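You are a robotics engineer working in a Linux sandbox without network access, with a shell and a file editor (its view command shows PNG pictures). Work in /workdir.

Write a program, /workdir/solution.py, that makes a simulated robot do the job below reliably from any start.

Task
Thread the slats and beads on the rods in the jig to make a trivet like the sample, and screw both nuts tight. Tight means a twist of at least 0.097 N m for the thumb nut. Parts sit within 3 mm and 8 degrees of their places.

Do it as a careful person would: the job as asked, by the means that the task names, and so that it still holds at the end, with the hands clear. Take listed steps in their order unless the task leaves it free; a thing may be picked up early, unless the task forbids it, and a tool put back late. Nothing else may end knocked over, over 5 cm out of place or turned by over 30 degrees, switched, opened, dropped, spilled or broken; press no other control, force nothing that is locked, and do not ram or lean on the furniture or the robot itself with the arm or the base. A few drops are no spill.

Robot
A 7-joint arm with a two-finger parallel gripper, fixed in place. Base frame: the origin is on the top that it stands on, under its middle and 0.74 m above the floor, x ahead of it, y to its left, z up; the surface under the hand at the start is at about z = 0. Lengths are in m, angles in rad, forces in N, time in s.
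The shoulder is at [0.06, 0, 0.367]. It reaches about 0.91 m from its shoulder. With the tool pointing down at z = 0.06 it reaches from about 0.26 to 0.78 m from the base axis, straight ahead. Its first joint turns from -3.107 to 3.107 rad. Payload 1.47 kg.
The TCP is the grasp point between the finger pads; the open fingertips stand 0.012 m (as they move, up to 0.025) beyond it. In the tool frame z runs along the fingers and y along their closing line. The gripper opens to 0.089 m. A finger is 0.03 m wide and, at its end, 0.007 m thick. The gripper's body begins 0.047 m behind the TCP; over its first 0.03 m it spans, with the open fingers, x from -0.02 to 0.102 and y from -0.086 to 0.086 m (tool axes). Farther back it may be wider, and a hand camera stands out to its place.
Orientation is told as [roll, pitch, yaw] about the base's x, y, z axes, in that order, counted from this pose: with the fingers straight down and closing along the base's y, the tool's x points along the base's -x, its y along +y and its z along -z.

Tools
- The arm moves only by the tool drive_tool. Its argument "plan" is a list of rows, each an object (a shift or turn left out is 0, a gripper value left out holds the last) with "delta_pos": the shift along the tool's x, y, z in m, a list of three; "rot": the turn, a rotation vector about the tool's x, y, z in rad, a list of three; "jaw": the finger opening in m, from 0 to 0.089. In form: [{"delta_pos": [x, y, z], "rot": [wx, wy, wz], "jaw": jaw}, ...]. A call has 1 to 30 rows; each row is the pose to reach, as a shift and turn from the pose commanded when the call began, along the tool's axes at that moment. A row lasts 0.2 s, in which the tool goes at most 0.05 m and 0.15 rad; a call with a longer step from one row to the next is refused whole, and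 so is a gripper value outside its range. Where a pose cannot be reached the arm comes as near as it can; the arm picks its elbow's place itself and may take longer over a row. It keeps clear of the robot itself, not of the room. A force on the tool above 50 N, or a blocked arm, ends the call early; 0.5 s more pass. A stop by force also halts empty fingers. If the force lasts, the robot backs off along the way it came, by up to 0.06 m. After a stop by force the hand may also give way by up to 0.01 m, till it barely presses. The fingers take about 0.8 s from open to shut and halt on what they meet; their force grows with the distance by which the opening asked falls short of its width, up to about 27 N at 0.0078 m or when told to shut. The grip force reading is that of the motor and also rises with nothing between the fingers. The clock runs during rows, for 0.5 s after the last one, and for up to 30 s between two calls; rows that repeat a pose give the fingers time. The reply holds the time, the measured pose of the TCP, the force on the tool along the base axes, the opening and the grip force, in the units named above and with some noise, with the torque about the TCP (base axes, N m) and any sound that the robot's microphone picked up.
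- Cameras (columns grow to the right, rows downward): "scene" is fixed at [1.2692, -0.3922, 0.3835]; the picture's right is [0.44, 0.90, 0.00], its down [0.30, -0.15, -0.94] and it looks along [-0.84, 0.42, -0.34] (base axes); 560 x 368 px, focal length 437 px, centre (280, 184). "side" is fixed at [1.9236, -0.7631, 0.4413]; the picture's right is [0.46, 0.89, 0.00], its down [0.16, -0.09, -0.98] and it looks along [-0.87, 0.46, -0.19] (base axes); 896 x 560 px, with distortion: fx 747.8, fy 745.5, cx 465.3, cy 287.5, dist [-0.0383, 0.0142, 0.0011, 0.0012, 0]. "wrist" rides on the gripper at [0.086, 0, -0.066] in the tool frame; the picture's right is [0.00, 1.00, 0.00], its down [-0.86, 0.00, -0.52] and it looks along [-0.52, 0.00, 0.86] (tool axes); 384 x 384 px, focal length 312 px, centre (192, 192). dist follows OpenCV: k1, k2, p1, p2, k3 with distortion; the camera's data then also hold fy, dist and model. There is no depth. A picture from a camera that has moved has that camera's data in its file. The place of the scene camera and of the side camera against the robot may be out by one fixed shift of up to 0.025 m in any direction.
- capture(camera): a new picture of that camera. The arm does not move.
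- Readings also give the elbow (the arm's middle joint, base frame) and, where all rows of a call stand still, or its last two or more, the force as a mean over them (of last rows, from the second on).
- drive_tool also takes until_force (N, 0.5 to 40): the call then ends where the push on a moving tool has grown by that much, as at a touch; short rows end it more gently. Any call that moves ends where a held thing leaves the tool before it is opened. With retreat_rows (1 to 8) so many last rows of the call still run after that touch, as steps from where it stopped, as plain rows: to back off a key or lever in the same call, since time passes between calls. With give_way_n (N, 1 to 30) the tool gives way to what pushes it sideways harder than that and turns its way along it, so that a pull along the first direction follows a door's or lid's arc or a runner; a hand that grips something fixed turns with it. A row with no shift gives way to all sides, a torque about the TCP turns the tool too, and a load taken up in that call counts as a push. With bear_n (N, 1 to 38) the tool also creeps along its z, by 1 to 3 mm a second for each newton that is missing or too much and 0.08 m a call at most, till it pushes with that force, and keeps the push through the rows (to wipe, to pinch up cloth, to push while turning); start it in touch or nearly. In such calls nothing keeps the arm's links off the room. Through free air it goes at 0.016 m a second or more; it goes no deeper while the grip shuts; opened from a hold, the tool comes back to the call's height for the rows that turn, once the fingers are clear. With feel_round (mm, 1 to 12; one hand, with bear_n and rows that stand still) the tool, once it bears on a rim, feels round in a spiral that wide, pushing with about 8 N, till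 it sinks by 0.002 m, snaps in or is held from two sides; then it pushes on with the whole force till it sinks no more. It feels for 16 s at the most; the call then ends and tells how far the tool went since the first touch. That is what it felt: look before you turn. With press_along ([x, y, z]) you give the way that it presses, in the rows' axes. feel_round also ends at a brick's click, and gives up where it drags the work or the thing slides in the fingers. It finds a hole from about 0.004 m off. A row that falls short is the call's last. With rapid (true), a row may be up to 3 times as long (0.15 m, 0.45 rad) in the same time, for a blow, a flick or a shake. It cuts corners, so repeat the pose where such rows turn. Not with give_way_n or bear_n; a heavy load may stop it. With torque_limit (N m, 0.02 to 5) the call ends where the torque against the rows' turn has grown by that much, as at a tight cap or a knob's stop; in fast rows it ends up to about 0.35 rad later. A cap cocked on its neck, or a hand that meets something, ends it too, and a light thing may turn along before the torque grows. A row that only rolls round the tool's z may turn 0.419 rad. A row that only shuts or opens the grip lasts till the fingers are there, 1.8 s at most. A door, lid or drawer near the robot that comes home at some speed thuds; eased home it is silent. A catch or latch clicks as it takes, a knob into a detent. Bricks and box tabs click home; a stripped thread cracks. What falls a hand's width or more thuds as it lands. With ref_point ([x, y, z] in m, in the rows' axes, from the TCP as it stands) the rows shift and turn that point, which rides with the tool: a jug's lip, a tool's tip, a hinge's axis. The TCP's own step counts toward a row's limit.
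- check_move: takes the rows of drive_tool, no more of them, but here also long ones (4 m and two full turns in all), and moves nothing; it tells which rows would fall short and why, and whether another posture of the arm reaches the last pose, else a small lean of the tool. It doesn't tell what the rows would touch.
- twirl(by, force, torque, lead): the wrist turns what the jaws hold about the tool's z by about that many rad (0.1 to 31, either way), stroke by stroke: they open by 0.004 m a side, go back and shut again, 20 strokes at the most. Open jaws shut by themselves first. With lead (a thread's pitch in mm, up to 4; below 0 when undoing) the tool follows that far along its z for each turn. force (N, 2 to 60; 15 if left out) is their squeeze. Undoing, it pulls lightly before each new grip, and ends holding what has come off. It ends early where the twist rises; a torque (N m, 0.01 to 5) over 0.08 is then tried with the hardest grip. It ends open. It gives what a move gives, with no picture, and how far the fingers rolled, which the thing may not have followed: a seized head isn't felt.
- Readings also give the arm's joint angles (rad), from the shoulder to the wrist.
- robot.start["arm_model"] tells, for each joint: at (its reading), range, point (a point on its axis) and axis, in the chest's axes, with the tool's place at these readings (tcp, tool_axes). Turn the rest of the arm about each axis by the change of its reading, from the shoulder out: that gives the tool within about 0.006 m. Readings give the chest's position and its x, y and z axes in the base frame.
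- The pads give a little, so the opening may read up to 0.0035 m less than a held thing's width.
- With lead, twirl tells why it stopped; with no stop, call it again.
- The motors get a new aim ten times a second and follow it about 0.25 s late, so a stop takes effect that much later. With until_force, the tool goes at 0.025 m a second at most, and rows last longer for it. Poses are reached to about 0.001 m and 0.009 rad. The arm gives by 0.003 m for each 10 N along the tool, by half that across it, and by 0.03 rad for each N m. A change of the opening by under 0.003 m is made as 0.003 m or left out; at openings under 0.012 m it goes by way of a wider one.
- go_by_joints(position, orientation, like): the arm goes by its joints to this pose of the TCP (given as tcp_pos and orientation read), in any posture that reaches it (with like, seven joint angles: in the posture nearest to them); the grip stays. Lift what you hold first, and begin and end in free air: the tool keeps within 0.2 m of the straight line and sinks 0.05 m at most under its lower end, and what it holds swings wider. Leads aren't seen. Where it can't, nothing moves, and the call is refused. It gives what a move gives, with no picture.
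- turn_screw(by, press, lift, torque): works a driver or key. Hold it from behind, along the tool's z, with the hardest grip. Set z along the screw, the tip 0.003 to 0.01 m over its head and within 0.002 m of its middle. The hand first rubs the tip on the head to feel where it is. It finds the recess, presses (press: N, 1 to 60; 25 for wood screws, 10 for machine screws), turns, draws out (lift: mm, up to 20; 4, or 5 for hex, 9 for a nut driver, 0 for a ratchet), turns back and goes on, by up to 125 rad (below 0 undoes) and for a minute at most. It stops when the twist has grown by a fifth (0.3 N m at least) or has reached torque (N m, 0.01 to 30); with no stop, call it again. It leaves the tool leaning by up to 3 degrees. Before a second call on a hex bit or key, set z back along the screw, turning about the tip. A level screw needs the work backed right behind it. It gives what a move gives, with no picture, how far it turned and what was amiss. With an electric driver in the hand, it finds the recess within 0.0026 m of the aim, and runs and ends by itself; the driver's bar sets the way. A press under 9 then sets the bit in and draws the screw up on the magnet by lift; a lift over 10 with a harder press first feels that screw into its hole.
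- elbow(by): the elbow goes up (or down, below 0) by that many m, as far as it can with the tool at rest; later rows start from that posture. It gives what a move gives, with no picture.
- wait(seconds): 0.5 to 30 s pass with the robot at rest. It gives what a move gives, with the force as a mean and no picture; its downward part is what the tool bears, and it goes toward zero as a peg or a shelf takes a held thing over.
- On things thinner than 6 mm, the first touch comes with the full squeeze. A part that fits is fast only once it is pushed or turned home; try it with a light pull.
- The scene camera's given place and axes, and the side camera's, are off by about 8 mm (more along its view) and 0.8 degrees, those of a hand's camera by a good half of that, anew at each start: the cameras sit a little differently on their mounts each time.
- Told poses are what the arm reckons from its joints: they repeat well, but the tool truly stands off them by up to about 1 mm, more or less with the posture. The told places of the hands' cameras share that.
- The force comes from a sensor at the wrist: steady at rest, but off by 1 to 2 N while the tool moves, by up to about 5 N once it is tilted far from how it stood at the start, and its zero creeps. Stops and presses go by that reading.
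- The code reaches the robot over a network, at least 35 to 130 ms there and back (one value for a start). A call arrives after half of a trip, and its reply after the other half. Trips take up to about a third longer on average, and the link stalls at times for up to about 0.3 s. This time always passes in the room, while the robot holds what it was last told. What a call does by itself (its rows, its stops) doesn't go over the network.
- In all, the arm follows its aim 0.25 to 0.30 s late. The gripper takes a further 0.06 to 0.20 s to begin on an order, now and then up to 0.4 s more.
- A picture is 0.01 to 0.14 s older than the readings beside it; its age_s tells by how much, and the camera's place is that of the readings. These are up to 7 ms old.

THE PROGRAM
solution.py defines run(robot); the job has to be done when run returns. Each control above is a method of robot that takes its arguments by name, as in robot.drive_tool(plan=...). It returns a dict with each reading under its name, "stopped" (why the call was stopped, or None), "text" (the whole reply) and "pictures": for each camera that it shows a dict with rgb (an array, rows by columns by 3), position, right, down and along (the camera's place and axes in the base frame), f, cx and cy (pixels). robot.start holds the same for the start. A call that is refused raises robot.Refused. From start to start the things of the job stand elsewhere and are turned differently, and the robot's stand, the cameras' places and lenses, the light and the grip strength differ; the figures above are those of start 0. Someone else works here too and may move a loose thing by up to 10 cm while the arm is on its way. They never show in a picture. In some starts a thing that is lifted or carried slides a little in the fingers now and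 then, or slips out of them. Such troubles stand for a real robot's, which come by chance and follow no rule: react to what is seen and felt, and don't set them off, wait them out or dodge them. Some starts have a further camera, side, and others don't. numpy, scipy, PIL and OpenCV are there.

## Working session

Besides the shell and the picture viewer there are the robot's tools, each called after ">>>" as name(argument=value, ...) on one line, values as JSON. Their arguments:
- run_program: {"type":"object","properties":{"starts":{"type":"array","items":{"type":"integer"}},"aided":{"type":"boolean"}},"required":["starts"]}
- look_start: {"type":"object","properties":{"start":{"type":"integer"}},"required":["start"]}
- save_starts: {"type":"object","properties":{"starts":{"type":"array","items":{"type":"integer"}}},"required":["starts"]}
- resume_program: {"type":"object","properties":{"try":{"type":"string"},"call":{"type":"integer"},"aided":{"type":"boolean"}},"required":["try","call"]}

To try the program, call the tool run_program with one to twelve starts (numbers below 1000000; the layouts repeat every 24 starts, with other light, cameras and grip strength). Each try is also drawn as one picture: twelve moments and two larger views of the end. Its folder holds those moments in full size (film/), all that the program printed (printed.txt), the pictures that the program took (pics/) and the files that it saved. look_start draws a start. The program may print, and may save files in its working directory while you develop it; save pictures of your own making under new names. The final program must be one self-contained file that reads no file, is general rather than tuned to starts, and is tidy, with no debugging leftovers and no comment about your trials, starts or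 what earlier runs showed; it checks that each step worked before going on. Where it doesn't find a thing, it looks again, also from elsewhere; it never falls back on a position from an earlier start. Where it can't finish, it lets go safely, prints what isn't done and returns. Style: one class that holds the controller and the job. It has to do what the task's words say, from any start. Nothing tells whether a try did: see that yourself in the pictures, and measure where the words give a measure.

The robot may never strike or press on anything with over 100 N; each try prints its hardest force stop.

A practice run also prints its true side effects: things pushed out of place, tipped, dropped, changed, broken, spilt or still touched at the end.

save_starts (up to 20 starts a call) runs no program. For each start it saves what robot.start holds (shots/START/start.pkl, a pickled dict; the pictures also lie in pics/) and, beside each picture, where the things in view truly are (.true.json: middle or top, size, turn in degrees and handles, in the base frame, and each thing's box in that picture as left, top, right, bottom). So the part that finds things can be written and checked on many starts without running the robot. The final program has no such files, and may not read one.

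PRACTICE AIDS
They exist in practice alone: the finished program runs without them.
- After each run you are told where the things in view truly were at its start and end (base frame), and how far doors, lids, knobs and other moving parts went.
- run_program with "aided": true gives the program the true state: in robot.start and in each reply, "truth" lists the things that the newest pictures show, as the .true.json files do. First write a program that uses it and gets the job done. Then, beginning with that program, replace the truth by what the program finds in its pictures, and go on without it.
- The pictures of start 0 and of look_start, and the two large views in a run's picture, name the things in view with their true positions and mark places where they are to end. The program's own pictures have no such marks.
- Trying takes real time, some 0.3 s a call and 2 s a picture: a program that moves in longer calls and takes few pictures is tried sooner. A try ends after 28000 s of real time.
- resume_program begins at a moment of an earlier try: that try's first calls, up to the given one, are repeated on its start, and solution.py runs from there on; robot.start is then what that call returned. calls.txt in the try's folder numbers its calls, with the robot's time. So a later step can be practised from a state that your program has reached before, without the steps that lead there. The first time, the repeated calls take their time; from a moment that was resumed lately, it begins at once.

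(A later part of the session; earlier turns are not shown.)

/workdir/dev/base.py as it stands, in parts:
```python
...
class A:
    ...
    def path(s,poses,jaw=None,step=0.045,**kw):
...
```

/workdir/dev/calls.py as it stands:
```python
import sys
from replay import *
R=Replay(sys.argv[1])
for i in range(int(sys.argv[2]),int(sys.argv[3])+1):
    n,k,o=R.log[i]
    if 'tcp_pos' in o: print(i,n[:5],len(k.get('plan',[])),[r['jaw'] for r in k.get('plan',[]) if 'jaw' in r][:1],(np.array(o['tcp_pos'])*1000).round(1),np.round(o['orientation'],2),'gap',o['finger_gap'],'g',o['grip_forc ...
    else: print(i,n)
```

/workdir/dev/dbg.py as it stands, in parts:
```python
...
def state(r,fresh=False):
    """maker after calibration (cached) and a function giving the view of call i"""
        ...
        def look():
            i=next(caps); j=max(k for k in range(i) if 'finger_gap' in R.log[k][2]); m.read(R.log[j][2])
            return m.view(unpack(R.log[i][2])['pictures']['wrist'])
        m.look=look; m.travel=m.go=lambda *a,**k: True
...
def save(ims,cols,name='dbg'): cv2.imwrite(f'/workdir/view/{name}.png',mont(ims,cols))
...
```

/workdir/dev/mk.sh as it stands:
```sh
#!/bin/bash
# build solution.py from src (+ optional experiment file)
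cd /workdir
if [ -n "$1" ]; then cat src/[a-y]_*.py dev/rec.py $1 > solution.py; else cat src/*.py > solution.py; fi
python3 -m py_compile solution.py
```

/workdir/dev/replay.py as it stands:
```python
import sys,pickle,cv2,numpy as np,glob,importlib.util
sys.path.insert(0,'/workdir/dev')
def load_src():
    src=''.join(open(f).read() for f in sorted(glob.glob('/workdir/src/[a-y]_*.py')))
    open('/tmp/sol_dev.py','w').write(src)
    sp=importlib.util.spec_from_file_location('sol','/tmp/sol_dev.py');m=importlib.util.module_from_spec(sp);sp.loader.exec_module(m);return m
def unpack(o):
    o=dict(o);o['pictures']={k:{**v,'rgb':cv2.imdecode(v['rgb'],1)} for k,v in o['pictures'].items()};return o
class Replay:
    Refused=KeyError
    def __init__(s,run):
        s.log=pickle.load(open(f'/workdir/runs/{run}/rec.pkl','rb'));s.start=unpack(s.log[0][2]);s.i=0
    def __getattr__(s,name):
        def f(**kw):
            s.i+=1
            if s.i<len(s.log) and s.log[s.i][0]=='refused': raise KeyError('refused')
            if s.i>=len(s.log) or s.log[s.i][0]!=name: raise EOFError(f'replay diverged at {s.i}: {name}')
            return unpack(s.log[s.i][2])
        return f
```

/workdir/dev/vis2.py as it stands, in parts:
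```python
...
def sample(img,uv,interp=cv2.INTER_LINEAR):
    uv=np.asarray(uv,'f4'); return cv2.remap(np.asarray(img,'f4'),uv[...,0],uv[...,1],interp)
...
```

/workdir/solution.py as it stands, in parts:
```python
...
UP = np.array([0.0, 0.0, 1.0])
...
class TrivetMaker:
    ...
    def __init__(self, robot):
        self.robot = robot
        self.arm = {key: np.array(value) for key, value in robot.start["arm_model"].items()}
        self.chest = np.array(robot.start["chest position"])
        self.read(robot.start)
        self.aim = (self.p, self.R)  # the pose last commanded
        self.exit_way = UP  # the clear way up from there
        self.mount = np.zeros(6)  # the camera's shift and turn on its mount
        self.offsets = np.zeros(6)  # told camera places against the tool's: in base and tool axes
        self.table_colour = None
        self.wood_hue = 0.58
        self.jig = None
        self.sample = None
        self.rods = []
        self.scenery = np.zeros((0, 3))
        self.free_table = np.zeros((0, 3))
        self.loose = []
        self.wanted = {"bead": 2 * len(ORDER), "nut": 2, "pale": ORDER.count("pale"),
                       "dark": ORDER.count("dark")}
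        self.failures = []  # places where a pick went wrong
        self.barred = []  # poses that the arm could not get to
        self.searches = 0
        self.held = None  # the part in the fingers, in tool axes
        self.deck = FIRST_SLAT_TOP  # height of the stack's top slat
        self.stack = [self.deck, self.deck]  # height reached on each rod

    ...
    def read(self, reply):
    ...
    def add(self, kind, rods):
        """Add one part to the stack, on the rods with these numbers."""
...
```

>>> run_program(starts=[38,40,48,49,52,54,56,57,58,59,62,68], aided=true)

```text
start 38: the program ran to its end; ended at 1228 s after 736 calls; force stops 0; side effects: none; picture: runs/022_start38/film.png
truly, at the start (base frame, m): black bead middle [0.373, -0.022, 0.006], turned -173.0 degrees; black bead middle [0.355, -0.125, 0.006], turned -138.0 degrees; pale slat middle [0.676, -0.199, 0.008], turned 24.0 degrees; black bead middle [0.509, 0.091, 0.006], turned -68.0 degrees; black bead middle [0.423, 0.087, 0.006], turned 154.0 degrees; dark slat middle [0.736, -0.097, 0.008], turned -28.0 degrees; black bead middle [0.257, -0.225, 0.006], turned -176.0 degrees; black bead middle [0.485, -0.098, 0.006], turned -162.0 degrees; pale slat middle [0.646, 0.155, 0.008], turned 150.0 degrees; black bead middle [0.297, -0.084, 0.018], turned 139.0 degrees; black bead middle [0.54, -0.076, 0.006], turned -51.0 degrees; dark slat middle [0.821, 0.037, 0.018], turned -155.0 degrees; black bead middle [0.582, 0.071, 0.006], turned 134.0 degrees; black bead middle [0.396, -0.044, 0.006], turned -25.0 degrees; pale slat middle [0.774, 0.197, 0.008], turned -99.0 degrees; thumb nut middle [0.391, -0.13, 0.009], turned -113.0 degrees
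truly, at the end (base frame, m): black bead middle [0.578, -0.023, 0.061], turned 179.0 degrees; black bead middle [0.578, -0.023, 0.116], turned -113.0 degrees; pale slat middle [0.531, -0.022, 0.102], turned 0.0 degrees; black bead middle [0.578, -0.022, 0.088], turned -64.0 degrees; black bead middle [0.482, -0.022, 0.116], turned 141.0 degrees; dark slat middle [0.53, -0.022, 0.075], turned 0.0 degrees; black bead middle [0.578, -0.023, 0.143], turned -122.0 degrees; black bead middle [0.482, -0.022, 0.061], turned 179.0 degrees; pale slat middle [0.53, -0.023, 0.047], turned 180.0 degrees; black bead middle [0.483, -0.022, 0.143], turned 161.0 degrees; black bead middle [0.483, -0.022, 0.033], turned 6.0 degrees; dark slat middle [0.531, -0.023, 0.13], turned 180.0 degrees; black bead middle [0.482, -0.022, 0.088], turned 115.0 degrees; black bead middle [0.579, -0.022, 0.033], turned -11.0 degrees; pale slat middle [0.53, -0.023, 0.157], turned 180.0 degrees; thumb nut middle [0.482, -0.022, 0.173], turned 171.0 degrees
The trivet is built and both nuts are tight.

start 40: the program ran to its end; ended at 1340 s after 829 calls; force stops 0; side effects: none; picture: runs/022_start40/film.png
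truly, at the start (base frame, m): black bead middle [0.207, 0.102, 0.006], turned 138.0 degrees; black bead middle [0.643, 0.358, 0.006], turned -169.0 degrees; pale slat middle [0.376, 0.732, 0.008], turned 34.0 degrees; black bead middle [0.249, 0.372, 0.006], turned 13.0 degrees; black bead middle [0.261, 0.429, 0.006], turned 22.0 degrees; dark slat middle [0.696, 0.455, 0.008], turned -56.0 degrees; black bead middle [0.389, 0.085, 0.006], turned 163.0 degrees; black bead middle [0.198, 0.202, 0.018], turned 99.0 degrees; pale slat middle [0.551, 0.408, 0.008], turned 38.0 degrees; black bead middle [0.203, 0.392, 0.006], turned -155.0 degrees; black bead middle [0.37, 0.264, 0.006], turned 178.0 degrees; dark slat middle [0.457, 0.649, 0.008], turned -95.0 degrees; black bead middle [0.597, 0.321, 0.006], turned -78.0 degrees; black bead middle [0.146, 0.245, 0.006], turned -121.0 degrees; pale slat middle [0.31, 0.573, 0.008], turned -8.0 degrees; thumb nut middle [0.461, 0.248, 0.009], turned -92.0 degrees
truly, at the end (base frame, m): black bead middle [0.46, 0.428, 0.143], turned 155.0 degrees; black bead middle [0.46, 0.429, 0.088], turned -172.0 degrees; pale slat middle [0.426, 0.395, 0.157], turned 45.0 degrees; black bead middle [0.46, 0.429, 0.033], turned -18.0 degrees; black bead middle [0.391, 0.361, 0.061], turned 5.0 degrees; dark slat middle [0.426, 0.395, 0.13], turned -135.0 degrees; black bead middle [0.392, 0.361, 0.143], turned -162.0 degrees; black bead middle [0.392, 0.361, 0.116], turned 114.0 degrees; pale slat middle [0.426, 0.395, 0.047], turned 45.0 degrees; black bead middle [0.392, 0.361, 0.088], turned -180.0 degrees; black bead middle [0.392, 0.361, 0.033], turned -150.0 degrees; dark slat middle [0.426, 0.395, 0.075], turned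 -135.0 degrees; black bead middle [0.46, 0.429, 0.061], turned -70.0 degrees; black bead middle [0.46, 0.428, 0.116], turned -86.0 degrees; pale slat middle [0.426, 0.395, 0.102], turned 45.0 degrees; thumb nut middle [0.392, 0.361, 0.173], turned -161.0 degrees
The trivet is built and both nuts are tight.

start 48: the program ran to its end; ended at 1297 s after 829 calls; force stops 0; side effects: none; picture: runs/022_start48/film.png
truly, at the start (base frame, m): black bead middle [0.251, 0.092, 0.006], turned 66.0 degrees; black bead middle [0.456, 0.018, 0.006], turned 8.0 degrees; pale slat middle [0.704, -0.054, 0.008], turned 92.0 degrees; black bead middle [0.41, 0.212, 0.006], turned -3.0 degrees; black bead middle [0.482, 0.194, 0.006], turned -43.0 degrees; dark slat middle [0.794, -0.06, 0.014], turned 118.0 degrees; black bead middle [0.604, 0.22, 0.006], turned -6.0 degrees; black bead middle [0.52, 0.158, 0.006], turned 45.0 degrees; pale slat middle [0.892, -0.053, 0.017], turned -107.0 degrees; black bead middle [0.399, -0.101, 0.006], turned -10.0 degrees; black bead middle [0.578, -0.063, 0.006], turned -160.0 degrees; dark slat middle [0.86, 0.115, 0.015], turned -68.0 degrees; black bead middle [0.656, -0.008, 0.006], turned 95.0 degrees; black bead middle [0.53, -0.012, 0.006], turned 117.0 degrees; pale slat middle [0.744, 0.219, 0.008], turned 18.0 degrees; thumb nut middle [0.64, 0.239, 0.009], turned -168.0 degrees
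truly, at the end (base frame, m): black bead middle [0.628, 0.077, 0.143], turned 59.0 degrees; black bead middle [0.532, 0.078, 0.033], turned 14.0 degrees; pale slat middle [0.58, 0.077, 0.047], turned 180.0 degrees; black bead middle [0.627, 0.077, 0.116], turned -32.0 degrees; black bead middle [0.532, 0.078, 0.088], turned -74.0 degrees; dark slat middle [0.58, 0.077, 0.075], turned 180.0 degrees; black bead middle [0.532, 0.078, 0.116], turned -24.0 degrees; black bead middle [0.627, 0.078, 0.033], turned -12.0 degrees; pale slat middle [0.58, 0.077, 0.157], turned 180.0 degrees; black bead middle [0.532, 0.078, 0.143], turned 18.0 degrees; black bead middle [0.628, 0.078, 0.088], turned -164.0 degrees; dark slat middle [0.58, 0.078, 0.13], turned 0.0 degrees; black bead middle [0.532, 0.078, 0.061], turned 111.0 degrees; black bead middle [0.628, 0.077, 0.061], turned 90.0 degrees; pale slat middle [0.58, 0.078, 0.102], turned 0.0 degrees; thumb nut middle [0.628, 0.078, 0.173], turned 71.0 degrees
The trivet is built and both nuts are tight.

start 49: the program ran to its end; ended at 1276 s after 792 calls; force stops 0; side effects: none; picture: runs/022_start49/film.png
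truly, at the start (base frame, m): black bead middle [0.389, -0.2, 0.006], turned -42.0 degrees; black bead middle [0.304, -0.259, 0.006], turned 152.0 degrees; pale slat middle [0.761, -0.263, 0.008], turned 4.0 degrees; black bead middle [0.441, -0.188, 0.006], turned -135.0 degrees; black bead middle [0.393, 0.066, 0.006], turned 100.0 degrees; dark slat middle [0.773, 0.105, 0.008], turned -18.0 degrees; black bead middle [0.337, 0.072, 0.006], turned 82.0 degrees; black bead middle [0.39, -0.006, 0.006], turned -20.0 degrees; pale slat middle [0.62, -0.166, 0.008], turned 101.0 degrees; black bead middle [0.349, -0.114, 0.006], turned -112.0 degrees; black bead middle [0.502, 0.097, 0.006], turned 152.0 degrees; dark slat middle [0.827, 0.013, 0.015], turned -10.0 degrees; black bead middle [0.182, -0.284, 0.006], turned -90.0 degrees; black bead middle [0.301, -0.022, 0.018], turned 20.0 degrees; pale slat middle [0.603, 0.064, 0.008], turned 91.0 degrees; thumb nut middle [0.492, -0.027, 0.009], turned 68.0 degrees
truly, at the end (base frame, m): black bead middle [0.432, -0.072, 0.088], turned -29.0 degrees; black bead middle [0.432, -0.072, 0.143], turned -157.0 degrees; pale slat middle [0.48, -0.073, 0.157], turned 0.0 degrees; black bead middle [0.527, -0.073, 0.061], turned -128.0 degrees; black bead middle [0.527, -0.073, 0.088], turned 86.0 degrees; dark slat middle [0.48, -0.072, 0.075], turned 0.0 degrees; black bead middle [0.432, -0.072, 0.116], turned 67.0 degrees; black bead middle [0.431, -0.071, 0.033], turned -52.0 degrees; pale slat middle [0.48, -0.073, 0.047], turned 180.0 degrees; black bead middle [0.527, -0.073, 0.116], turned 141.0 degrees; dark slat middle [0.48, -0.073, 0.13], turned 0.0 degrees; black bead middle [0.527, -0.073, 0.143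], turned -22.0 degrees; black bead middle [0.432, -0.072, 0.061], turned 8.0 degrees; pale slat middle [0.48, -0.072, 0.102], turned 0.0 degrees; thumb nut middle [0.528, -0.072, 0.173], turned 61.0 degrees; thumb nut middle [0.432, -0.072, 0.173], turned 135.0 degrees
The trivet is built and both nuts are tight.

start 52: the program ran to its end; ended at 1348 s after 869 calls; force stops 0; side effects: none; picture: runs/022_start52/film.png
truly, at the start (base frame, m): black bead middle [0.333, -0.237, 0.006], turned 61.0 degrees; black bead middle [0.539, -0.139, 0.006], turned 107.0 degrees; pale slat middle [0.668, -0.166, 0.013], turned -9.0 degrees; black bead middle [0.496, -0.186, 0.006], turned 9.0 degrees; black bead middle [0.164, -0.06, 0.006], turned 12.0 degrees; dark slat middle [0.584, -0.28, 0.008], turned -177.0 degrees; black bead middle [0.368, 0.042, 0.006], turned 173.0 degrees; black bead middle [0.402, -0.132, 0.006], turned 174.0 degrees; pale slat middle [0.778, -0.047, 0.018], turned 12.0 degrees; black bead middle [0.18, -0.103, 0.006], turned -109.0 degrees; black bead middle [0.436, -0.174, 0.006], turned 92.0 degrees; dark slat middle [0.577, 0.076, 0.008], turned 146.0 degrees; black bead middle [0.14, -0.181, 0.006], turned 77.0 degrees; black bead middle [0.271, 0.062, 0.006], turned 136.0 degrees; pale slat middle [0.729, 0.101, 0.008], turned 74.0 degrees; thumb nut middle [0.26, -0.113, 0.021], turned -176.0 degrees
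truly, at the end (base frame, m): black bead middle [0.578, -0.072, 0.088], turned 120.0 degrees; black bead middle [0.482, -0.072, 0.033], turned 161.0 degrees; pale slat middle [0.53, -0.072, 0.047], turned 0.0 degrees; black bead middle [0.482, -0.072, 0.061], turned 4.0 degrees; black bead middle [0.578, -0.073, 0.116], turned 21.0 degrees; dark slat middle [0.53, -0.072, 0.13], turned 180.0 degrees; black bead middle [0.482, -0.072, 0.088], turned 152.0 degrees; black bead middle [0.578, -0.072, 0.061], turned -158.0 degrees; pale slat middle [0.53, -0.072, 0.102], turned 0.0 degrees; black bead middle [0.482, -0.072, 0.143], turned -82.0 degrees; black bead middle [0.578, -0.072, 0.033], turned 78.0 degrees; dark slat middle [0.53, -0.072, 0.075], turned 180.0 degrees; black bead middle [0.578, -0.072, 0.143], turned 143.0 degrees; black bead middle [0.482, -0.072, 0.116], turned 111.0 degrees; pale slat middle [0.53, -0.073, 0.157], turned 0.0 degrees; thumb nut middle [0.578, -0.072, 0.173], turned 114.0 degrees
The trivet is built and both nuts are tight.

start 54: the program ran to its end; ended at 1590 s after 1055 calls; force stops 0; side effects: none; picture: runs/022_start54/film.png
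truly, at the start (base frame, m): black bead middle [0.219, -0.505, 0.006], turned 85.0 degrees; black bead middle [0.22, -0.188, 0.006], turned 113.0 degrees; pale slat middle [0.472, -0.316, 0.008], turned -36.0 degrees; black bead middle [0.183, -0.09, 0.006], turned 93.0 degrees; black bead middle [0.325, -0.27, 0.006], turned 170.0 degrees; dark slat middle [0.404, -0.748, 0.008], turned 101.0 degrees; black bead middle [0.264, -0.223, 0.006], turned 104.0 degrees; black bead middle [0.073, -0.406, 0.006], turned 36.0 degrees; pale slat middle [0.282, -0.611, 0.008], turned 51.0 degrees; black bead middle [0.141, -0.418, 0.006], turned -178.0 degrees; black bead middle [0.259, -0.575, 0.006], turned 99.0 degrees; dark slat middle [0.533, -0.62, 0.016], turned -2.0 degrees; black bead middle [0.162, -0.458, 0.006], turned 82.0 degrees; black bead middle [0.135, -0.487, 0.006], turned 132.0 degrees; pale slat middle [0.621, -0.451, 0.008], turned -143.0 degrees; thumb nut middle [0.402, -0.333, 0.009], turned -60.0 degrees
truly, at the end (base frame, m): black bead middle [0.323, -0.424, 0.061], turned 126.0 degrees; black bead middle [0.322, -0.424, 0.088], turned 104.0 degrees; pale slat middle [0.289, -0.391, 0.102], turned -45.0 degrees; black bead middle [0.322, -0.424, 0.143], turned 67.0 degrees; black bead middle [0.255, -0.356, 0.033], turned 139.0 degrees; dark slat middle [0.289, -0.391, 0.13], turned 135.0 degrees; black bead middle [0.322, -0.425, 0.033], turned 93.0 degrees; black bead middle [0.323, -0.424, 0.116], turned 69.0 degrees; pale slat middle [0.288, -0.39, 0.047], turned 135.0 degrees; black bead middle [0.255, -0.356, 0.061], turned 166.0 degrees; black bead middle [0.255, -0.356, 0.116], turned 96.0 degrees; dark slat middle [0.289, -0.39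, 0.075], turned -45.0 degrees; black bead middle [0.255, -0.356, 0.088], turned 110.0 degrees; black bead middle [0.255, -0.356, 0.143], turned 157.0 degrees; pale slat middle [0.288, -0.391, 0.157], turned 135.0 degrees; thumb nut middle [0.322, -0.424, 0.173], turned 164.0 degrees
The trivet is built and both nuts are tight.

start 56: the program ran to its end; ended at 1375 s after 882 calls; force stops 0; side effects: none; picture: runs/022_start56/film.png
truly, at the start (base frame, m): black bead middle [0.128, -0.412, 0.006], turned 45.0 degrees; black bead middle [0.479, -0.309, 0.006], turned 23.0 degrees; pale slat middle [0.477, -0.648, 0.018], turned 157.0 degrees; black bead middle [0.367, -0.272, 0.006], turned -130.0 degrees; black bead middle [0.092, -0.278, 0.018], turned 73.0 degrees; dark slat middle [0.331, -0.552, 0.008], turned -104.0 degrees; black bead middle [0.308, -0.442, 0.006], turned 27.0 degrees; black bead middle [0.058, -0.234, 0.018], turned -3.0 degrees; pale slat middle [0.567, -0.279, 0.008], turned 105.0 degrees; black bead middle [0.088, -0.184, 0.018], turned 129.0 degrees; black bead middle [0.288, -0.469, 0.006], turned -114.0 degrees; dark slat middle [0.477, -0.458, 0.008], turned 44.0 degrees; black bead middle [0.243, -0.3, 0.006], turned -103.0 degrees; black bead middle [0.412, -0.229, 0.006], turned -161.0 degrees; pale slat middle [0.645, -0.546, 0.017], turned -157.0 degrees; thumb nut middle [0.51, -0.354, 0.009], turned 80.0 degrees
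truly, at the end (base frame, m): black bead middle [0.326, -0.357, 0.116], turned 71.0 degrees; black bead middle [0.326, -0.356, 0.088], turned 30.0 degrees; pale slat middle [0.36, -0.391, 0.047], turned 135.0 degrees; black bead middle [0.326, -0.357, 0.061], turned -125.0 degrees; black bead middle [0.393, -0.425, 0.116], turned 113.0 degrees; dark slat middle [0.359, -0.391, 0.13], turned -45.0 degrees; black bead middle [0.393, -0.424, 0.033], turned 89.0 degrees; black bead middle [0.325, -0.357, 0.143], turned 39.0 degrees; pale slat middle [0.359, -0.391, 0.102], turned 135.0 degrees; black bead middle [0.393, -0.425, 0.143], turned 156.0 degrees; black bead middle [0.393, -0.424, 0.061], turned -105.0 degrees; dark slat middle [0.359, -0.39, 0.075], turned 135.0 degrees; black bead middle [0.326, -0.356, 0.033], turned -90.0 degrees; black bead middle [0.393, -0.425, 0.088], turned -164.0 degrees; pale slat middle [0.359, -0.391, 0.157], turned 135.0 degrees; thumb nut middle [0.326, -0.356, 0.173], turned -37.0 degrees
The trivet is built and both nuts are tight.

start 57: the program ran to its end; ended at 1889 s after 1186 calls; force stops 0; side effects: none; picture: runs/022_start57/film.png
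truly, at the start (base frame, m): black bead middle [0.416, 0.133, 0.006], turned 140.0 degrees; black bead middle [0.61, 0.095, 0.006], turned -176.0 degrees; pale slat middle [0.835, -0.186, 0.013], turned 17.0 degrees; black bead middle [0.499, -0.132, 0.006], turned -136.0 degrees; black bead middle [0.382, -0.186, 0.006], turned -168.0 degrees; dark slat middle [0.564, -0.085, 0.008], turned 179.0 degrees; black bead middle [0.532, 0.092, 0.006], turned 165.0 degrees; black bead middle [0.255, -0.138, 0.007], turned 89.0 degrees; pale slat middle [0.862, -0.051, 0.018], turned -158.0 degrees; black bead middle [0.239, -0.083, 0.006], turned 108.0 degrees; black bead middle [0.571, -0.142, 0.006], turned 180.0 degrees; dark slat middle [0.821, 0.056, 0.016], turned 21.0 degrees; black bead middle [0.323, 0.11, 0.006], turned 25.0 degrees; black bead middle [0.482, 0.131, 0.006], turned -18.0 degrees; pale slat middle [0.753, 0.21, 0.008], turned -164.0 degrees; thumb nut middle [0.408, -0.097, 0.021], turned -122.0 degrees
truly, at the end (base frame, m): black bead middle [0.628, -0.022, 0.088], turned 143.0 degrees; black bead middle [0.628, -0.023, 0.033], turned 168.0 degrees; pale slat middle [0.58, -0.022, 0.102], turned 0.0 degrees; black bead middle [0.628, -0.022, 0.061], turned -113.0 degrees; black bead middle [0.532, -0.022, 0.116], turned -95.0 degrees; dark slat middle [0.58, -0.022, 0.075], turned 180.0 degrees; black bead middle [0.532, -0.022, 0.033], turned -174.0 degrees; black bead middle [0.628, -0.023, 0.143], turned 52.0 degrees; pale slat middle [0.58, -0.022, 0.047], turned 180.0 degrees; black bead middle [0.532, -0.022, 0.143], turned 131.0 degrees; black bead middle [0.532, -0.022, 0.061], turned -129.0 degrees; dark slat middle [0.58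, -0.022, 0.13], turned 0.0 degrees; black bead middle [0.628, -0.022, 0.116], turned 3.0 degrees; black bead middle [0.532, -0.022, 0.088], turned -29.0 degrees; pale slat middle [0.58, -0.023, 0.157], turned 180.0 degrees; thumb nut middle [0.532, -0.022, 0.173], turned 141.0 degrees
The trivet is built and both nuts are tight.

start 58: the program ran to its end; ended at 1501 s after 970 calls; force stops 0; side effects: none; picture: runs/022_start58/film.png
truly, at the start (base frame, m): black bead middle [0.386, -0.154, 0.006], turned 178.0 degrees; black bead middle [0.456, -0.156, 0.006], turned 85.0 degrees; pale slat middle [0.746, -0.294, 0.008], turned 172.0 degrees; black bead middle [0.403, 0.064, 0.006], turned -1.0 degrees; black bead middle [0.168, 0.015, 0.006], turned 6.0 degrees; dark slat middle [0.863, -0.158, 0.008], turned -89.0 degrees; black bead middle [0.399, -0.246, 0.006], turned 16.0 degrees; black bead middle [0.496, -0.2, 0.006], turned 64.0 degrees; pale slat middle [0.579, 0.002, 0.008], turned 11.0 degrees; black bead middle [0.357, -0.014, 0.006], turned 136.0 degrees; black bead middle [0.366, -0.204, 0.006], turned 39.0 degrees; dark slat middle [0.761, 0.113, 0.008], turned 120.0 degrees; black bead middle [0.482, 0.1, 0.006], turned 43.0 degrees; black bead middle [0.423, 0.013, 0.006], turned 66.0 degrees; pale slat middle [0.591, -0.202, 0.008], turned -56.0 degrees; thumb nut middle [0.226, -0.288, 0.009], turned -118.0 degrees
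truly, at the end (base frame, m): black bead middle [0.527, -0.072, 0.033], turned 179.0 degrees; black bead middle [0.431, -0.072, 0.061], turned 107.0 degrees; pale slat middle [0.48, -0.073, 0.157], turned 180.0 degrees; black bead middle [0.432, -0.072, 0.116], turned -16.0 degrees; black bead middle [0.527, -0.073, 0.143], turned 11.0 degrees; dark slat middle [0.48, -0.072, 0.13], turned 0.0 degrees; black bead middle [0.432, -0.072, 0.143], turned 54.0 degrees; black bead middle [0.432, -0.072, 0.088], turned 87.0 degrees; pale slat middle [0.48, -0.072, 0.047], turned 0.0 degrees; black bead middle [0.431, -0.072, 0.033], turned 147.0 degrees; black bead middle [0.527, -0.073, 0.088], turned 58.0 degrees; dark slat middle [0.479, -0.072, 0.075], turned 180.0 degrees; black bead middle [0.527, -0.073, 0.116], turned 20.0 degrees; black bead middle [0.528, -0.072, 0.061], turned 45.0 degrees; pale slat middle [0.48, -0.072, 0.102], turned 0.0 degrees; thumb nut middle [0.528, -0.072, 0.173], turned -135.0 degrees
The trivet is built and both nuts are tight.

start 59: the program ran to its end; ended at 1352 s after 810 calls; force stops 0; side effects: none; picture: runs/022_start59/film.png
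truly, at the start (base frame, m): black bead middle [0.424, 0.028, 0.006], turned 37.0 degrees; black bead middle [0.244, -0.234, 0.006], turned -64.0 degrees; pale slat middle [0.528, -0.175, 0.008], turned -36.0 degrees; black bead middle [0.172, -0.164, 0.006], turned -118.0 degrees; black bead middle [0.41, -0.185, 0.006], turned -104.0 degrees; dark slat middle [0.71, -0.186, 0.014], turned -84.0 degrees; black bead middle [0.417, -0.226, 0.006], turned 166.0 degrees; black bead middle [0.648, 0.021, 0.006], turned -21.0 degrees; pale slat middle [0.863, -0.174, 0.013], turned 117.0 degrees; black bead middle [0.139, -0.244, 0.006], turned 144.0 degrees; black bead middle [0.394, -0.123, 0.006], turned -68.0 degrees; dark slat middle [0.861, -0.066, 0.016], turned 3.0 degrees; black bead middle [0.493, 0.063, 0.006], turned 127.0 degrees; black bead middle [0.331, 0.036, 0.006], turned -129.0 degrees; pale slat middle [0.631, 0.111, 0.008], turned 142.0 degrees; thumb nut middle [0.524, -0.258, 0.009], turned -129.0 degrees
truly, at the end (base frame, m): black bead middle [0.482, -0.072, 0.061], turned -2.0 degrees; black bead middle [0.579, -0.073, 0.116], turned -16.0 degrees; pale slat middle [0.53, -0.072, 0.047], turned -1.0 degrees; black bead middle [0.483, -0.072, 0.143], turned -69.0 degrees; black bead middle [0.578, -0.073, 0.061], turned -43.0 degrees; dark slat middle [0.53, -0.072, 0.075], turned 0.0 degrees; black bead middle [0.579, -0.073, 0.088], turned -142.0 degrees; black bead middle [0.579, -0.072, 0.033], turned -10.0 degrees; pale slat middle [0.53, -0.073, 0.157], turned 179.0 degrees; black bead middle [0.578, -0.072, 0.143], turned -149.0 degrees; black bead middle [0.482, -0.072, 0.033], turned -96.0 degrees; dark slat middle [0.531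, -0.072, 0.13], turned 0.0 degrees; black bead middle [0.482, -0.072, 0.088], turned 102.0 degrees; black bead middle [0.482, -0.072, 0.116], turned -138.0 degrees; pale slat middle [0.531, -0.072, 0.102], turned 180.0 degrees; thumb nut middle [0.482, -0.072, 0.173], turned -157.0 degrees
The trivet is built and both nuts are tight.

start 62: the program ran to its end; ended at 1325 s after 802 calls; force stops 0; side effects: none; picture: runs/022_start62/film.png
truly, at the start (base frame, m): black bead middle [0.373, -0.022, 0.006], turned -173.0 degrees; black bead middle [0.355, -0.125, 0.006], turned -138.0 degrees; pale slat middle [0.676, -0.199, 0.008], turned 24.0 degrees; black bead middle [0.509, 0.091, 0.006], turned -68.0 degrees; black bead middle [0.423, 0.087, 0.006], turned 154.0 degrees; dark slat middle [0.736, -0.097, 0.008], turned -28.0 degrees; black bead middle [0.257, -0.225, 0.006], turned -176.0 degrees; black bead middle [0.485, -0.098, 0.006], turned -162.0 degrees; pale slat middle [0.646, 0.155, 0.008], turned 150.0 degrees; black bead middle [0.297, -0.084, 0.018], turned 139.0 degrees; black bead middle [0.54, -0.076, 0.006], turned -51.0 degrees; dark slat middle [0.821, 0.037, 0.018], turned -155.0 degrees; black bead middle [0.582, 0.071, 0.006], turned 134.0 degrees; black bead middle [0.396, -0.044, 0.006], turned -25.0 degrees; pale slat middle [0.774, 0.197, 0.008], turned -99.0 degrees; thumb nut middle [0.391, -0.13, 0.009], turned -113.0 degrees
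truly, at the end (base frame, m): black bead middle [0.578, -0.023, 0.061], turned 180.0 degrees; black bead middle [0.578, -0.022, 0.116], turned -114.0 degrees; pale slat middle [0.531, -0.022, 0.102], turned 0.0 degrees; black bead middle [0.579, -0.023, 0.088], turned -59.0 degrees; black bead middle [0.483, -0.022, 0.116], turned 141.0 degrees; dark slat middle [0.53, -0.022, 0.075], turned -1.0 degrees; black bead middle [0.578, -0.023, 0.143], turned -122.0 degrees; black bead middle [0.483, -0.022, 0.061], turned -158.0 degrees; pale slat middle [0.53, -0.022, 0.047], turned 179.0 degrees; black bead middle [0.483, -0.022, 0.143], turned 157.0 degrees; black bead middle [0.482, -0.022, 0.033], turned 58.0 degrees; dark slat middle [0.531, -0.022, 0.13], turned 180.0 degrees; black bead middle [0.483, -0.022, 0.088], turned 108.0 degrees; black bead middle [0.578, -0.022, 0.033], turned -14.0 degrees; pale slat middle [0.53, -0.023, 0.157], turned 180.0 degrees; thumb nut middle [0.482, -0.022, 0.173], turned 169.0 degrees
The trivet is built and both nuts are tight.

start 68: the program ran to its end; ended at 1299 s after 785 calls; force stops 0; side effects: none; picture: runs/022_start68/film.png
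truly, at the start (base frame, m): black bead middle [0.328, -0.065, 0.018], turned 34.0 degrees; black bead middle [0.516, 0.143, 0.006], turned -109.0 degrees; pale slat middle [0.846, -0.071, 0.018], turned 8.0 degrees; black bead middle [0.494, -0.224, 0.006], turned 122.0 degrees; black bead middle [0.302, 0.051, 0.006], turned -107.0 degrees; dark slat middle [0.651, 0.08, 0.008], turned -16.0 degrees; black bead middle [0.633, -0.136, 0.006], turned 133.0 degrees; black bead middle [0.624, -0.2, 0.006], turned 36.0 degrees; pale slat middle [0.639, 0.234, 0.008], turned 148.0 degrees; black bead middle [0.491, 0.084, 0.006], turned 11.0 degrees; black bead middle [0.222, -0.173, 0.018], turned 23.0 degrees; dark slat middle [0.702, -0.05, 0.008], turned -98.0 degrees; black bead middle [0.53, 0.062, 0.006], turned 130.0 degrees; black bead middle [0.293, -0.057, 0.018], turned -107.0 degrees; pale slat middle [0.511, -0.119, 0.008], turned -170.0 degrees; thumb nut middle [0.191, -0.216, 0.009], turned -179.0 degrees
truly, at the end (base frame, m): black bead middle [0.578, -0.022, 0.061], turned 56.0 degrees; black bead middle [0.578, -0.023, 0.088], turned -104.0 degrees; pale slat middle [0.53, -0.022, 0.102], turned 0.0 degrees; black bead middle [0.482, -0.022, 0.143], turned 157.0 degrees; black bead middle [0.482, -0.022, 0.116], turned -112.0 degrees; dark slat middle [0.53, -0.022, 0.13], turned 0.0 degrees; black bead middle [0.482, -0.022, 0.061], turned 153.0 degrees; black bead middle [0.578, -0.023, 0.116], turned 80.0 degrees; pale slat middle [0.53, -0.023, 0.157], turned 180.0 degrees; black bead middle [0.578, -0.022, 0.033], turned -5.0 degrees; black bead middle [0.578, -0.023, 0.143], turned 67.0 degrees; dark slat middle [0.53, -0.022, 0.075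], turned 180.0 degrees; black bead middle [0.483, -0.022, 0.033], turned 139.0 degrees; black bead middle [0.482, -0.022, 0.088], turned -124.0 degrees; pale slat middle [0.53, -0.022, 0.047], turned 180.0 degrees; thumb nut middle [0.578, -0.022, 0.173], turned 145.0 degrees
The trivet is built and both nuts are tight.
```

```bash
cd /workdir; cp -r src /tmp/src_bak_022; python3 dev/summ.py '022_*' | cut -c1-170
```

```text
== 022_start38 The trivet is built and both nuts are tight. | refused 0 stock 1 putdown 2 calls 735
   #488 drive stopped at [483.1 -22.8 200.9] aim [482.71 -22.52 198.1 ] F [ 0. 0.2 -0.3] guard row 5
   #489 TEXT the tool went since the first touch: [-0.0013, 0.0006, -0.0008]
   #489 feel_for_hole() -> True [481.7 -22.1 196.2] chest axes: [[1.0, 0.0, 0.0], [0.0, 1.0, 0.0], [0.0, 0.0, 1.0]]
   tighten 0.1700 grip 27.9 
   tighten 0.1650 grip 28.0 
== 022_start40 The trivet is built and both nuts are tight. | refused 0 stock 2 putdown 5 calls 828
   #64 measure(bead[370.6 265.1 6.3] y0 t0 m0.94 h1.23 v12, [3]) -> False TRUE black bead [430. 232. 6.] y177 t0
   tighten 0.1525 grip 28.2 
   tighten 0.1575 grip 28.3 
== 022_start48 The trivet is built and both nuts are tight. | refused 0 stock 2 putdown 5 calls 828
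   #280 measure(pale[743.7 217.6 7.5] y17 t0 m0.88 h1.30 v7, [3]) -> False TRUE pale slat [800. 251. 8.] y17 t0
   tighten 0.1525 grip 27.8 
   tighten 0.1525 grip 27.6 
== 022_start49 The trivet is built and both nuts are tight. | refused 0 stock 1 putdown 4 calls 791
   tighten 0.1500 grip 27.7 
   tighten 0.1900 grip 27.8 
== 022_start52 The trivet is built and both nuts are tight. | refused 0 stock 3 putdown 4 calls 868
   #96 measure(bead[ 402.4 -131.8 6.3] y0 t0 m0.93 h1.35 v12, [3]) -> False TRUE black bead [ 436. -174. 6.] y92 t0
   tighten 0.1525 grip 27.9 
   tighten 0.1525 grip 28.0 
== 022_start54 The trivet is built and both nuts are tight. | refused 0 stock 5 putdown 6 calls 1054
   #374 TEXT stopped in row 8: the held thing left the tool; the commanded pose is now the measured one
   #374 drive stopped at [ 466.4 -675.4 88. ] aim [ 495.54 -399.03 62.3 ] F [-0.2 0.4 -1.1] stopped in row 8: the held thing left the tool; the commanded
   #488 TEXT stopped in row 5: the held thing left the tool; the commanded pose is now the measured one
   #488 drive stopped at [ 233.2 -530.7 73.9] aim [ 217.91 -460.12 222.5 ] F [ 0. -0.1 -0.2] stopped in row 5: the held thing left the tool; the commande
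   #531 measure(dark[ 237.7 -550.6 7.5] y113 t0 m0.80 h0.91 v7, [3]) -> False TRUE dark slat [ 232. -501. 8.] y113 t0
   tighten 0.1550 grip 27.7 
   tighten 0.1375 grip 28.3 
== 022_start56 The trivet is built and both nuts are tight. | refused 0 stock 1 putdown 2 calls 881
   tighten 0.1400 grip 23.5 
   tighten 0.1425 grip 23.3 
== 022_start57 The trivet is built and both nuts are tight. | refused 0 stock 6 putdown 10 calls 1185
   #71 TEXT heard: thud
   #71 TEXT stopped in row 4: the held thing left the tool; the commanded pose is now the measured one
   #71 drive stopped at [532.5 -21.8 217.4] aim [533.25 -22.39 217.4 ] F [ 0. -0.2 -0.2] stopped in row 4: the held thing left the tool; the commanded po
   #79 seen_seated(bead, [532.2 -22.4 0. ], 0.0265) -> False
   #87 felt_seated(bead, [532.2 -22.4 0. ], 0.0265) -> False
   #196 TEXT stopped in row 6: the held thing left the tool; the commanded pose is now the measured one
   #196 drive stopped at [ 612.8 -151.7 74.1] aim [ 580.5 -122.28 222.6 ] F [0.4 0.1 0.3] stopped in row 6: the held thing left the tool; the commanded p
   #251 seen_seated(pale, [580.2 -22.3 0. ], 0.0391) -> False
   #256 felt_seated(pale, [580.2 -22.3 0. ], 0.0391) -> True
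   #744 TEXT stopped in row 11: the held thing left the tool; the commanded pose is now the measured one
   #744 drive stopped at [ 628.4 -121.9 105.2] aim [ 628.6 -122.17 222. ] F [-0.1 -0.1 -0.6] stopped in row 11: the held thing left the tool; the command
   tighten 0.1575 grip 27.3 
   tighten 0.1525 grip 27.5 
== 022_start58 The trivet is built and both nuts are tight. | refused 0 stock 5 putdown 4 calls 969
   #149 pick(bead[ 455.8 -156.1 6.3] y0 t0 m0.84 h1.40 v11) -> False gap 28.1 held None
   #413 pick(dark[ 862.4 -158.4 7.5] y91 t90 m0.74 h0.04 v4) -> False gap 46.1 held None
   #576 TEXT out of reach, approached as far as the arm can: row 4 (row 4: the arm would meet the robot's body; short by 0.013 m and 0.0 rad)
   #576 drive stopped at [172.3 13.5 166.5] aim [172.18 13.7 76.45] F [-0.7 0.8 0.7] None
   #576 pick(bead[168.2 15.3 6.3] y0 t0 m0.62 h0.73 v3) -> False gap 26.4 held None
   tighten 0.1550 grip 27.9 
   tighten 0.1525 grip 28.2 
== 022_start59 The trivet is built and both nuts are tight. | refused 0 stock 1 putdown 5 calls 809
   #521 drive stopped at [483. -71.6 201.8] aim [482.76 -71.57 198.7 ] F [0. 0.1 0. ] guard row 5
   #522 TEXT the tool went since the first touch: [-0.0014, -0.0001, -0.0044]
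   #522 feel_for_hole() -> True [481.7 -71.9 197.3] chest axes: [[1.0, 0.0, 0.0], [0.0, 1.0, 0.0], [0.0, 0.0, 1.0]]
   tighten 0.1600 grip 27.4 
   #690 drive stopped at [578.5 -72.5 201.5] aim [578.56 -72.23 198.7 ] F [-0.4 0.3 0.2] guard row 5
   #691 TEXT the tool went since the first touch: [0.0007, -0.0001, -0.005]
   #691 feel_for_hole() -> True [579.7 -72.7 196.5] chest axes: [[1.0, 0.0, 0.0001], [0.0, 1.0, 0.0], [-0.0001, 0.0, 1.0]]
   tighten 0.1525 grip 28.2 
== 022_start62 The trivet is built and both nuts are tight. | refused 0 stock 1 putdown 2 calls 801
   #520 drive stopped at [482.6 -21.8 201.2] aim [482.42 -22.18 198.5 ] F [0.4 1.7 0.4] guard row 5
   #521 TEXT the tool went since the first touch: [-0.0009, 0.0006, -0.0009]
   #521 feel_for_hole() -> True [481.5 -21.7 196.5] chest axes: [[1.0, 0.0, 0.0001], [0.0, 1.0, 0.0], [-0.0001, 0.0, 1.0]]
   tighten 0.1800 grip 28.2 
   #664 drive stopped at [588. -22.9 202. ] aim [587.75 -22.5 198.9 ] F [-0.5 1.4 1.5] guard row 5
   #665 TEXT the tool went since the first touch: [-0.0005, 0.0003, -0.0053]
   #665 feel_for_hole() -> True [587.7 -22.6 196.9] chest axes: [[1.0, 0.0, 0.0001], [0.0, 1.0, 0.0], [-0.0001, 0.0, 1.0]]
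   tighten 0.1550 grip 28.0 
== 022_start68 The trivet is built and both nuts are tight. | refused 0 stock 1 putdown 1 calls 784
   tighten 0.1700 grip 26.6 
   tighten 0.1500 grip 26.9 
```

```bash
cd /workdir/dev; sed -n '/#1[3-8][0-9] /p;/#3[89][0-9] /p;/#4[0-6][0-9] /p' ../runs/022_start58/notes.txt | cut -c1-190; python3 calls.py 022_start58 144 150 | cut -c1-150; python3 calls.py 022_start58 408 414 | cut -c1-150
```

```text
 #135 seen_seated(pale, [479.5 -71.7   0. ], 0.0391) -> True  
#135 add(pale, [0, 1]) -> None  
  #135 grip_for(bead[ 455.1 -155.8    6.3] y0 t0 m0.94 h0.81 v11) -> pose[ 455. -156.   28.] tilt 0 gap 28 cost 0.0 room 13.3 sq True  
  #144 measure(bead[ 455.8 -156.1    6.3] y0 t0 m0.84 h1.40 v11, [3]) -> True TRUE black bead [ 456. -156.    6.] y85 t0 
  #144 grip_for(bead[ 455.8 -156.1    6.3] y0 t0 m0.84 h1.40 v11) -> pose[ 456. -156.   28.] tilt 0 gap 28 cost 0.0 room 14.0 sq True  
 #149 pick(bead[ 455.8 -156.1    6.3] y0 t0 m0.84 h1.40 v11) -> False gap 28.1 held None 
 #183 take_stock([10]) -> None 
  #183 grip_for(bead[ 393.  -141.8    6.3] y0 t0 m0.94 h0.81 v7) -> pose[ 393. -142.   28.] tilt 0 gap 28 cost 0.1 room 5.2 sq True  
  #383 measure(bead[482.1 100.3   6.3] y0 t0 m0.84 h1.61 v3, [3]) -> True TRUE black bead [482. 100.   6.] y43 t0 
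  #383 grip_for(bead[482.1 100.3   6.3] y0 t0 m0.84 h1.61 v3) -> pose[482. 100.  28.] tilt 0 gap 28 cost 0.0 room 20.0 sq True  
 #387 pick(bead[482.1 100.3   6.3] y0 t0 m0.84 h1.61 v3) -> True gap 13.9 held bead[-0.2  0.  21.5] y-117 t0 m0.84 h1.61 v3 
  #389 check_held() -> True bead[ 0.9  0.  21.5] y-21 t0 m0.95 h1.61 v3 
 #392 start_on_rods([527.5 -71.5   0. ], 0.0050) -> True  
 #398 seen_seated(bead, [527.5 -71.5   0. ], 0.1093) -> True  
#398 add(bead, [1]) -> None  
  #398 grip_for(dark[ 861.8 -158.1    7.5] y91 t90 m0.82 h0.03 v4) -> pose[ 859. -117.   40.] tilt 34 gap 46 cost 49.1 room 0.7 sq False  
  #408 measure(dark[ 862.4 -158.4    7.5] y91 t90 m0.74 h0.04 v4, [3]) -> True TRUE dark slat [ 863. -158.    8.] y-89 t90 
  #408 grip_for(dark[ 862.4 -158.4    7.5] y91 t90 m0.74 h0.04 v4) -> pose[ 860. -118.   40.] tilt 34 gap 46 cost 50.7 room 0.5 sq False  
 #413 pick(dark[ 862.4 -158.4    7.5] y91 t90 m0.74 h0.04 v4) -> False gap 46.1 held None 
 #447 take_stock([10]) -> None 
  #447 grip_for(dark[ 895.7 -136.2    7.5] y116 t90 m0.74 h0.04 v4) -> pose[874. -97.  31.] tilt 41 gap 44 cost 22.6 room 12.9 sq False  
  #457 measure(dark[ 896.7 -136.     7.5] y116 t90 m0.83 h0.06 v4, [3]) -> True TRUE dark slat [ 897. -136.    8.] y-64 t90 
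  #457 grip_for(dark[ 896.7 -136.     7.5] y116 t90 m0.83 h0.06 v4) -> pose[875. -97.  31.] tilt 41 gap 44 cost 22.6 room 13.0 sq False  
 #464 pick(dark[ 896.7 -136.     7.5] y116 t90 m0.83 h0.06 v4) -> True gap 15.1 held dark[17.3  0.  48. ] y180 t90 m0.83 h0.06 v4 
    #466 carry True [ 535.73 -206.98   62.5 ] [-1.27  0.89  0.59  2.36 -0.49 -0.41 -0.62]
    #467 drive stopped at [ 536.3 -206.7   32.3] aim [ 535.73 -206.98   26.5 ] F [0.8 0.1 0.7] stopped in row 18: the force on the tool changed by as much as was asked; the commanded po
 #469 put_down() -> None  
  #469 grip_for(dark[ 580.5 -199.7    8.1] y-171 t90 m0.83 h0.06 v0) -> pose[ 581. -200.   36.] tilt 0 gap 29 cost 0.3 room 20.0 sq True  
144 capture
145 drive 2 [0.028] [ 456.3 -156.3   73.1] [-0.    0.    2.76] gap 0.0281 g 0.0 F [0.2, 0.0, 0.1] [0.0, 0.03, 0.0] t 195.4 None
146 drive 1 [] [ 456.3 -156.3   48.2] [-0.    0.    2.76] gap 0.0281 g 0.0 F [0.3, 0.4, 0.6] [-0.05, 0.04, 0.0] t 196.9 None
147 drive 5 [] [ 455.5 -156.1   28.9] [-0.    0.    2.76] gap 0.0281 g 0.1 F [0.5, 0.1, 0.1] [-0.01, 0.08, 0.0] t 198.6 None
148 drive 2 [0] [ 455.5 -156.1   28.8] [-0.    0.    2.76] gap 0.0 g 22.2 F [0.5, 0.1, 0.2] [-0.01, 0.07, 0.01] t 199.9 None
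149 drive 2 [0.028] [ 455.5 -156.1   28.8] [-0.    0.    2.76] gap 0.0281 g 0.1 F [0.4, 0.0, 0.6] [0.0, 0.06, 0.01] t 201.3 None
150 drive 9 [] [ 455.5 -155.8  285. ] [-0.    0.    2.76] gap 0.0281 g 0.1 F [0.2, 0.3, -0.2] [-0.03, 0.03, 0.0] t 203.7 None
408 capture
409 drive 2 [np.float64(0.0457787887727368)] [ 859.5 -117.8   85.1] [0.   0.6  2.39] gap 0.0455 g 0.1 F [1.8, 1.0, -0.6] [-0.15, 0.18, -0.14] t 562.6 
410 drive 1 [] [ 859.9 -117.7   60.8] [-0.    0.6   2.39] gap 0.0455 g 0.1 F [1.4, 0.9, -0.5] [-0.15, 0.13, -0.12] t 564.2 None
411 drive 6 [] [ 859.8 -118.    39.8] [0.   0.6  2.39] gap 0.0455 g 0.0 F [1.2, 0.5, -0.8] [-0.09, 0.11, -0.09] t 566.1 None
412 drive 2 [0] [ 860.9 -117.8   44.1] [-0.   0.6  2.4] gap 0.0 g 21.5 F [0.9, 0.7, 3.6] [-0.14, 0.18, -0.13] t 567.7 None
413 drive 2 [np.float64(0.0457787887727368)] [ 860.8 -117.8   44.1] [0.  0.6 2.4] gap 0.0461 g 0.1 F [1.4, 0.7, -1.0] [-0.13, 0.12, -0.12] t 569.7 Non
414 drive 8 [] [ 860.2 -117.5  289.4] [0.  0.6 2.4] gap 0.0461 g 0.0 F [1.3, 1.0, -0.7] [-0.16, 0.11, -0.12] t 571.9 None
```

View /workdir/runs/022_start57/film.png

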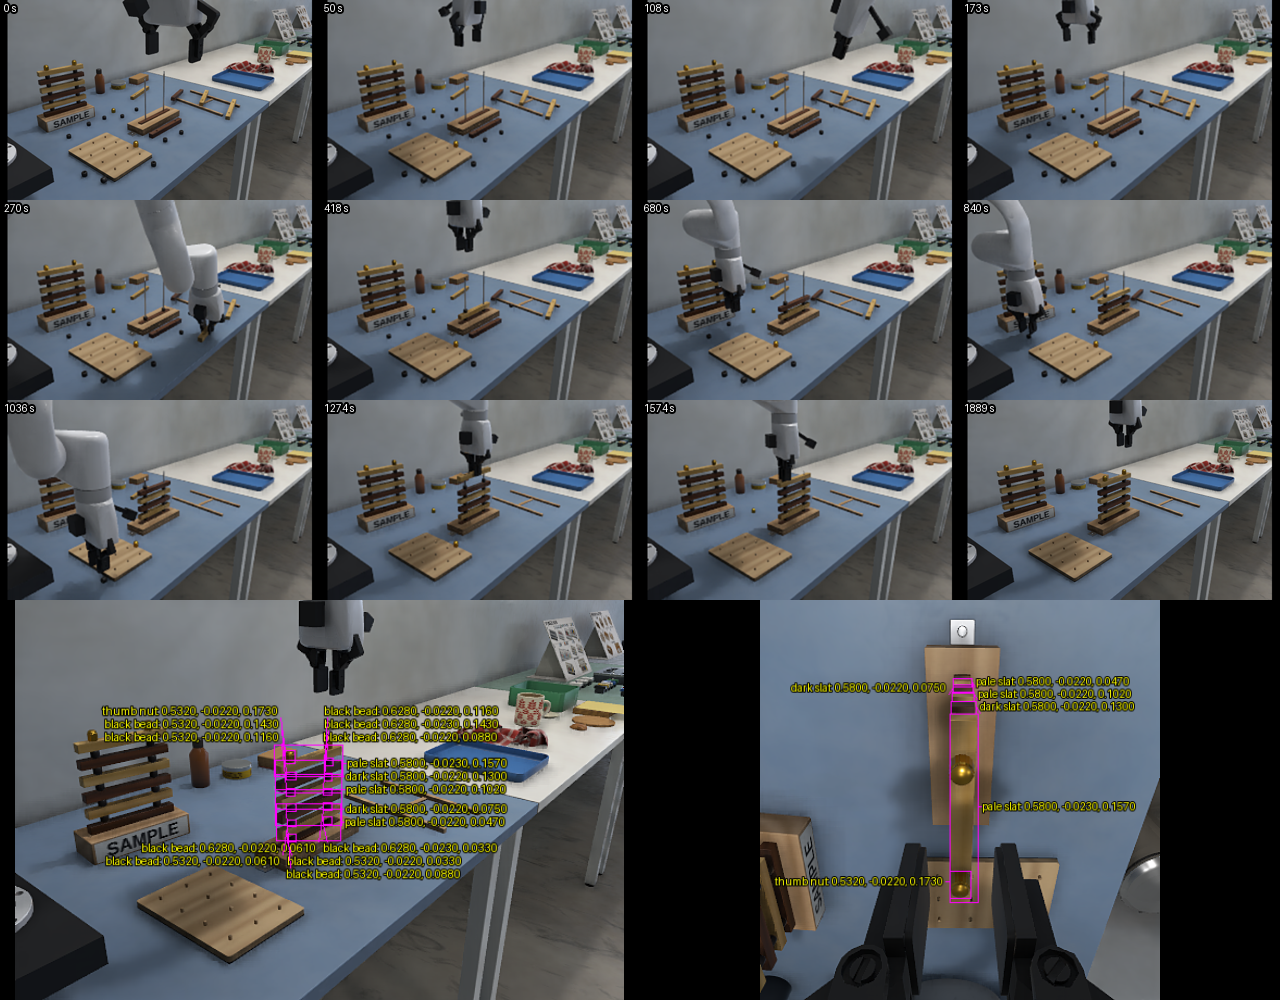

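```bash
cd /workdir/dev; cat > /tmp/t7.py <<'E'
import sys; sys.path.insert(0,'/workdir/dev')
from dbg import *
import glob
ims=[]; done=set()
for d in sorted(glob.glob('/workdir/runs/0[12]*_start*'),reverse=True):
    run=os.path.basename(d); s=int(run.split('start')[1])%24
    if s in done or not os.path.exists(d+'/rec.pkl') or int(run[:3])<16: continue
    try: m,view=state(run)
    except Exception as e: continue
    done.add(s); pic=m.robot.start['pictures']['scene']
    seen=(m.sample.c+0.11*UP-pic['position'])@np.column_stack([pic['right'],pic['down'],pic['along']])
    c=pic['f']*seen[:2]/seen[2]+[pic['cx'],pic['cy']]; w=int(pic['f']*0.15/seen[2])
    im=cv2.resize(cv2.getRectSubPix(pic['rgb'],(2*w,2*w),tuple(map(float,c)))[...,::-1],(200,200),interpolation=cv2.INTER_CUBIC)
    cv2.putText(im,str(s),(3,14),0,0.5,(0,255,255),1); ims.append((s,im))
print(sorted(done)); save([i for _,i in sorted(ims,key=lambda x:x[0])],8)
E
timeout 550 python3 /tmp/t7.py; cd ..; dev/mk.sh; python3 - <<'E'
import ast,re
s=open('/workdir/solution.py').read(); t=ast.parse(s)
names=[n.name for n in ast.walk(t) if isinstance(n,ast.FunctionDef)]+[x.id for n in t.body if isinstance(n,ast.Assign) for x in n.targets]+list({n.attr for n in ast.walk(t) if isinstance(n,ast.Attribute) and isinstance(n.ctx,ast.Store)})
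print('unused',[n for n in names if len(re.findall(r'\b'+n+r'\b',s))<2])
print('longest',max(map(len,s.split('\n'))),sum(len(l)>110 for l in s.split('\n')),'lines',s.count('\n'))
for f in ast.walk(t):
    if isinstance(f,ast.FunctionDef):
        st={n.id for n in ast.walk(f) if isinstance(n,ast.Name) and isinstance(n.ctx,ast.Store)}|{a.arg for a in f.args.args}
        ld={n.id for n in ast.walk(f) if isinstance(n,ast.Name) and isinstance(n.ctx,ast.Load)}
        if st-ld-{'_'}: print(f.name,st-ld-{'_'})
E
```

```text
[0, 1, 2, 3, 4, 5, 6, 7, 8, 9, 10, 11, 12, 13, 14, 15, 16, 17, 18, 19, 20, 21, 22, 23]
unused ['run', '__init__']
longest 119 18 lines 1531
gather {'self'}
```

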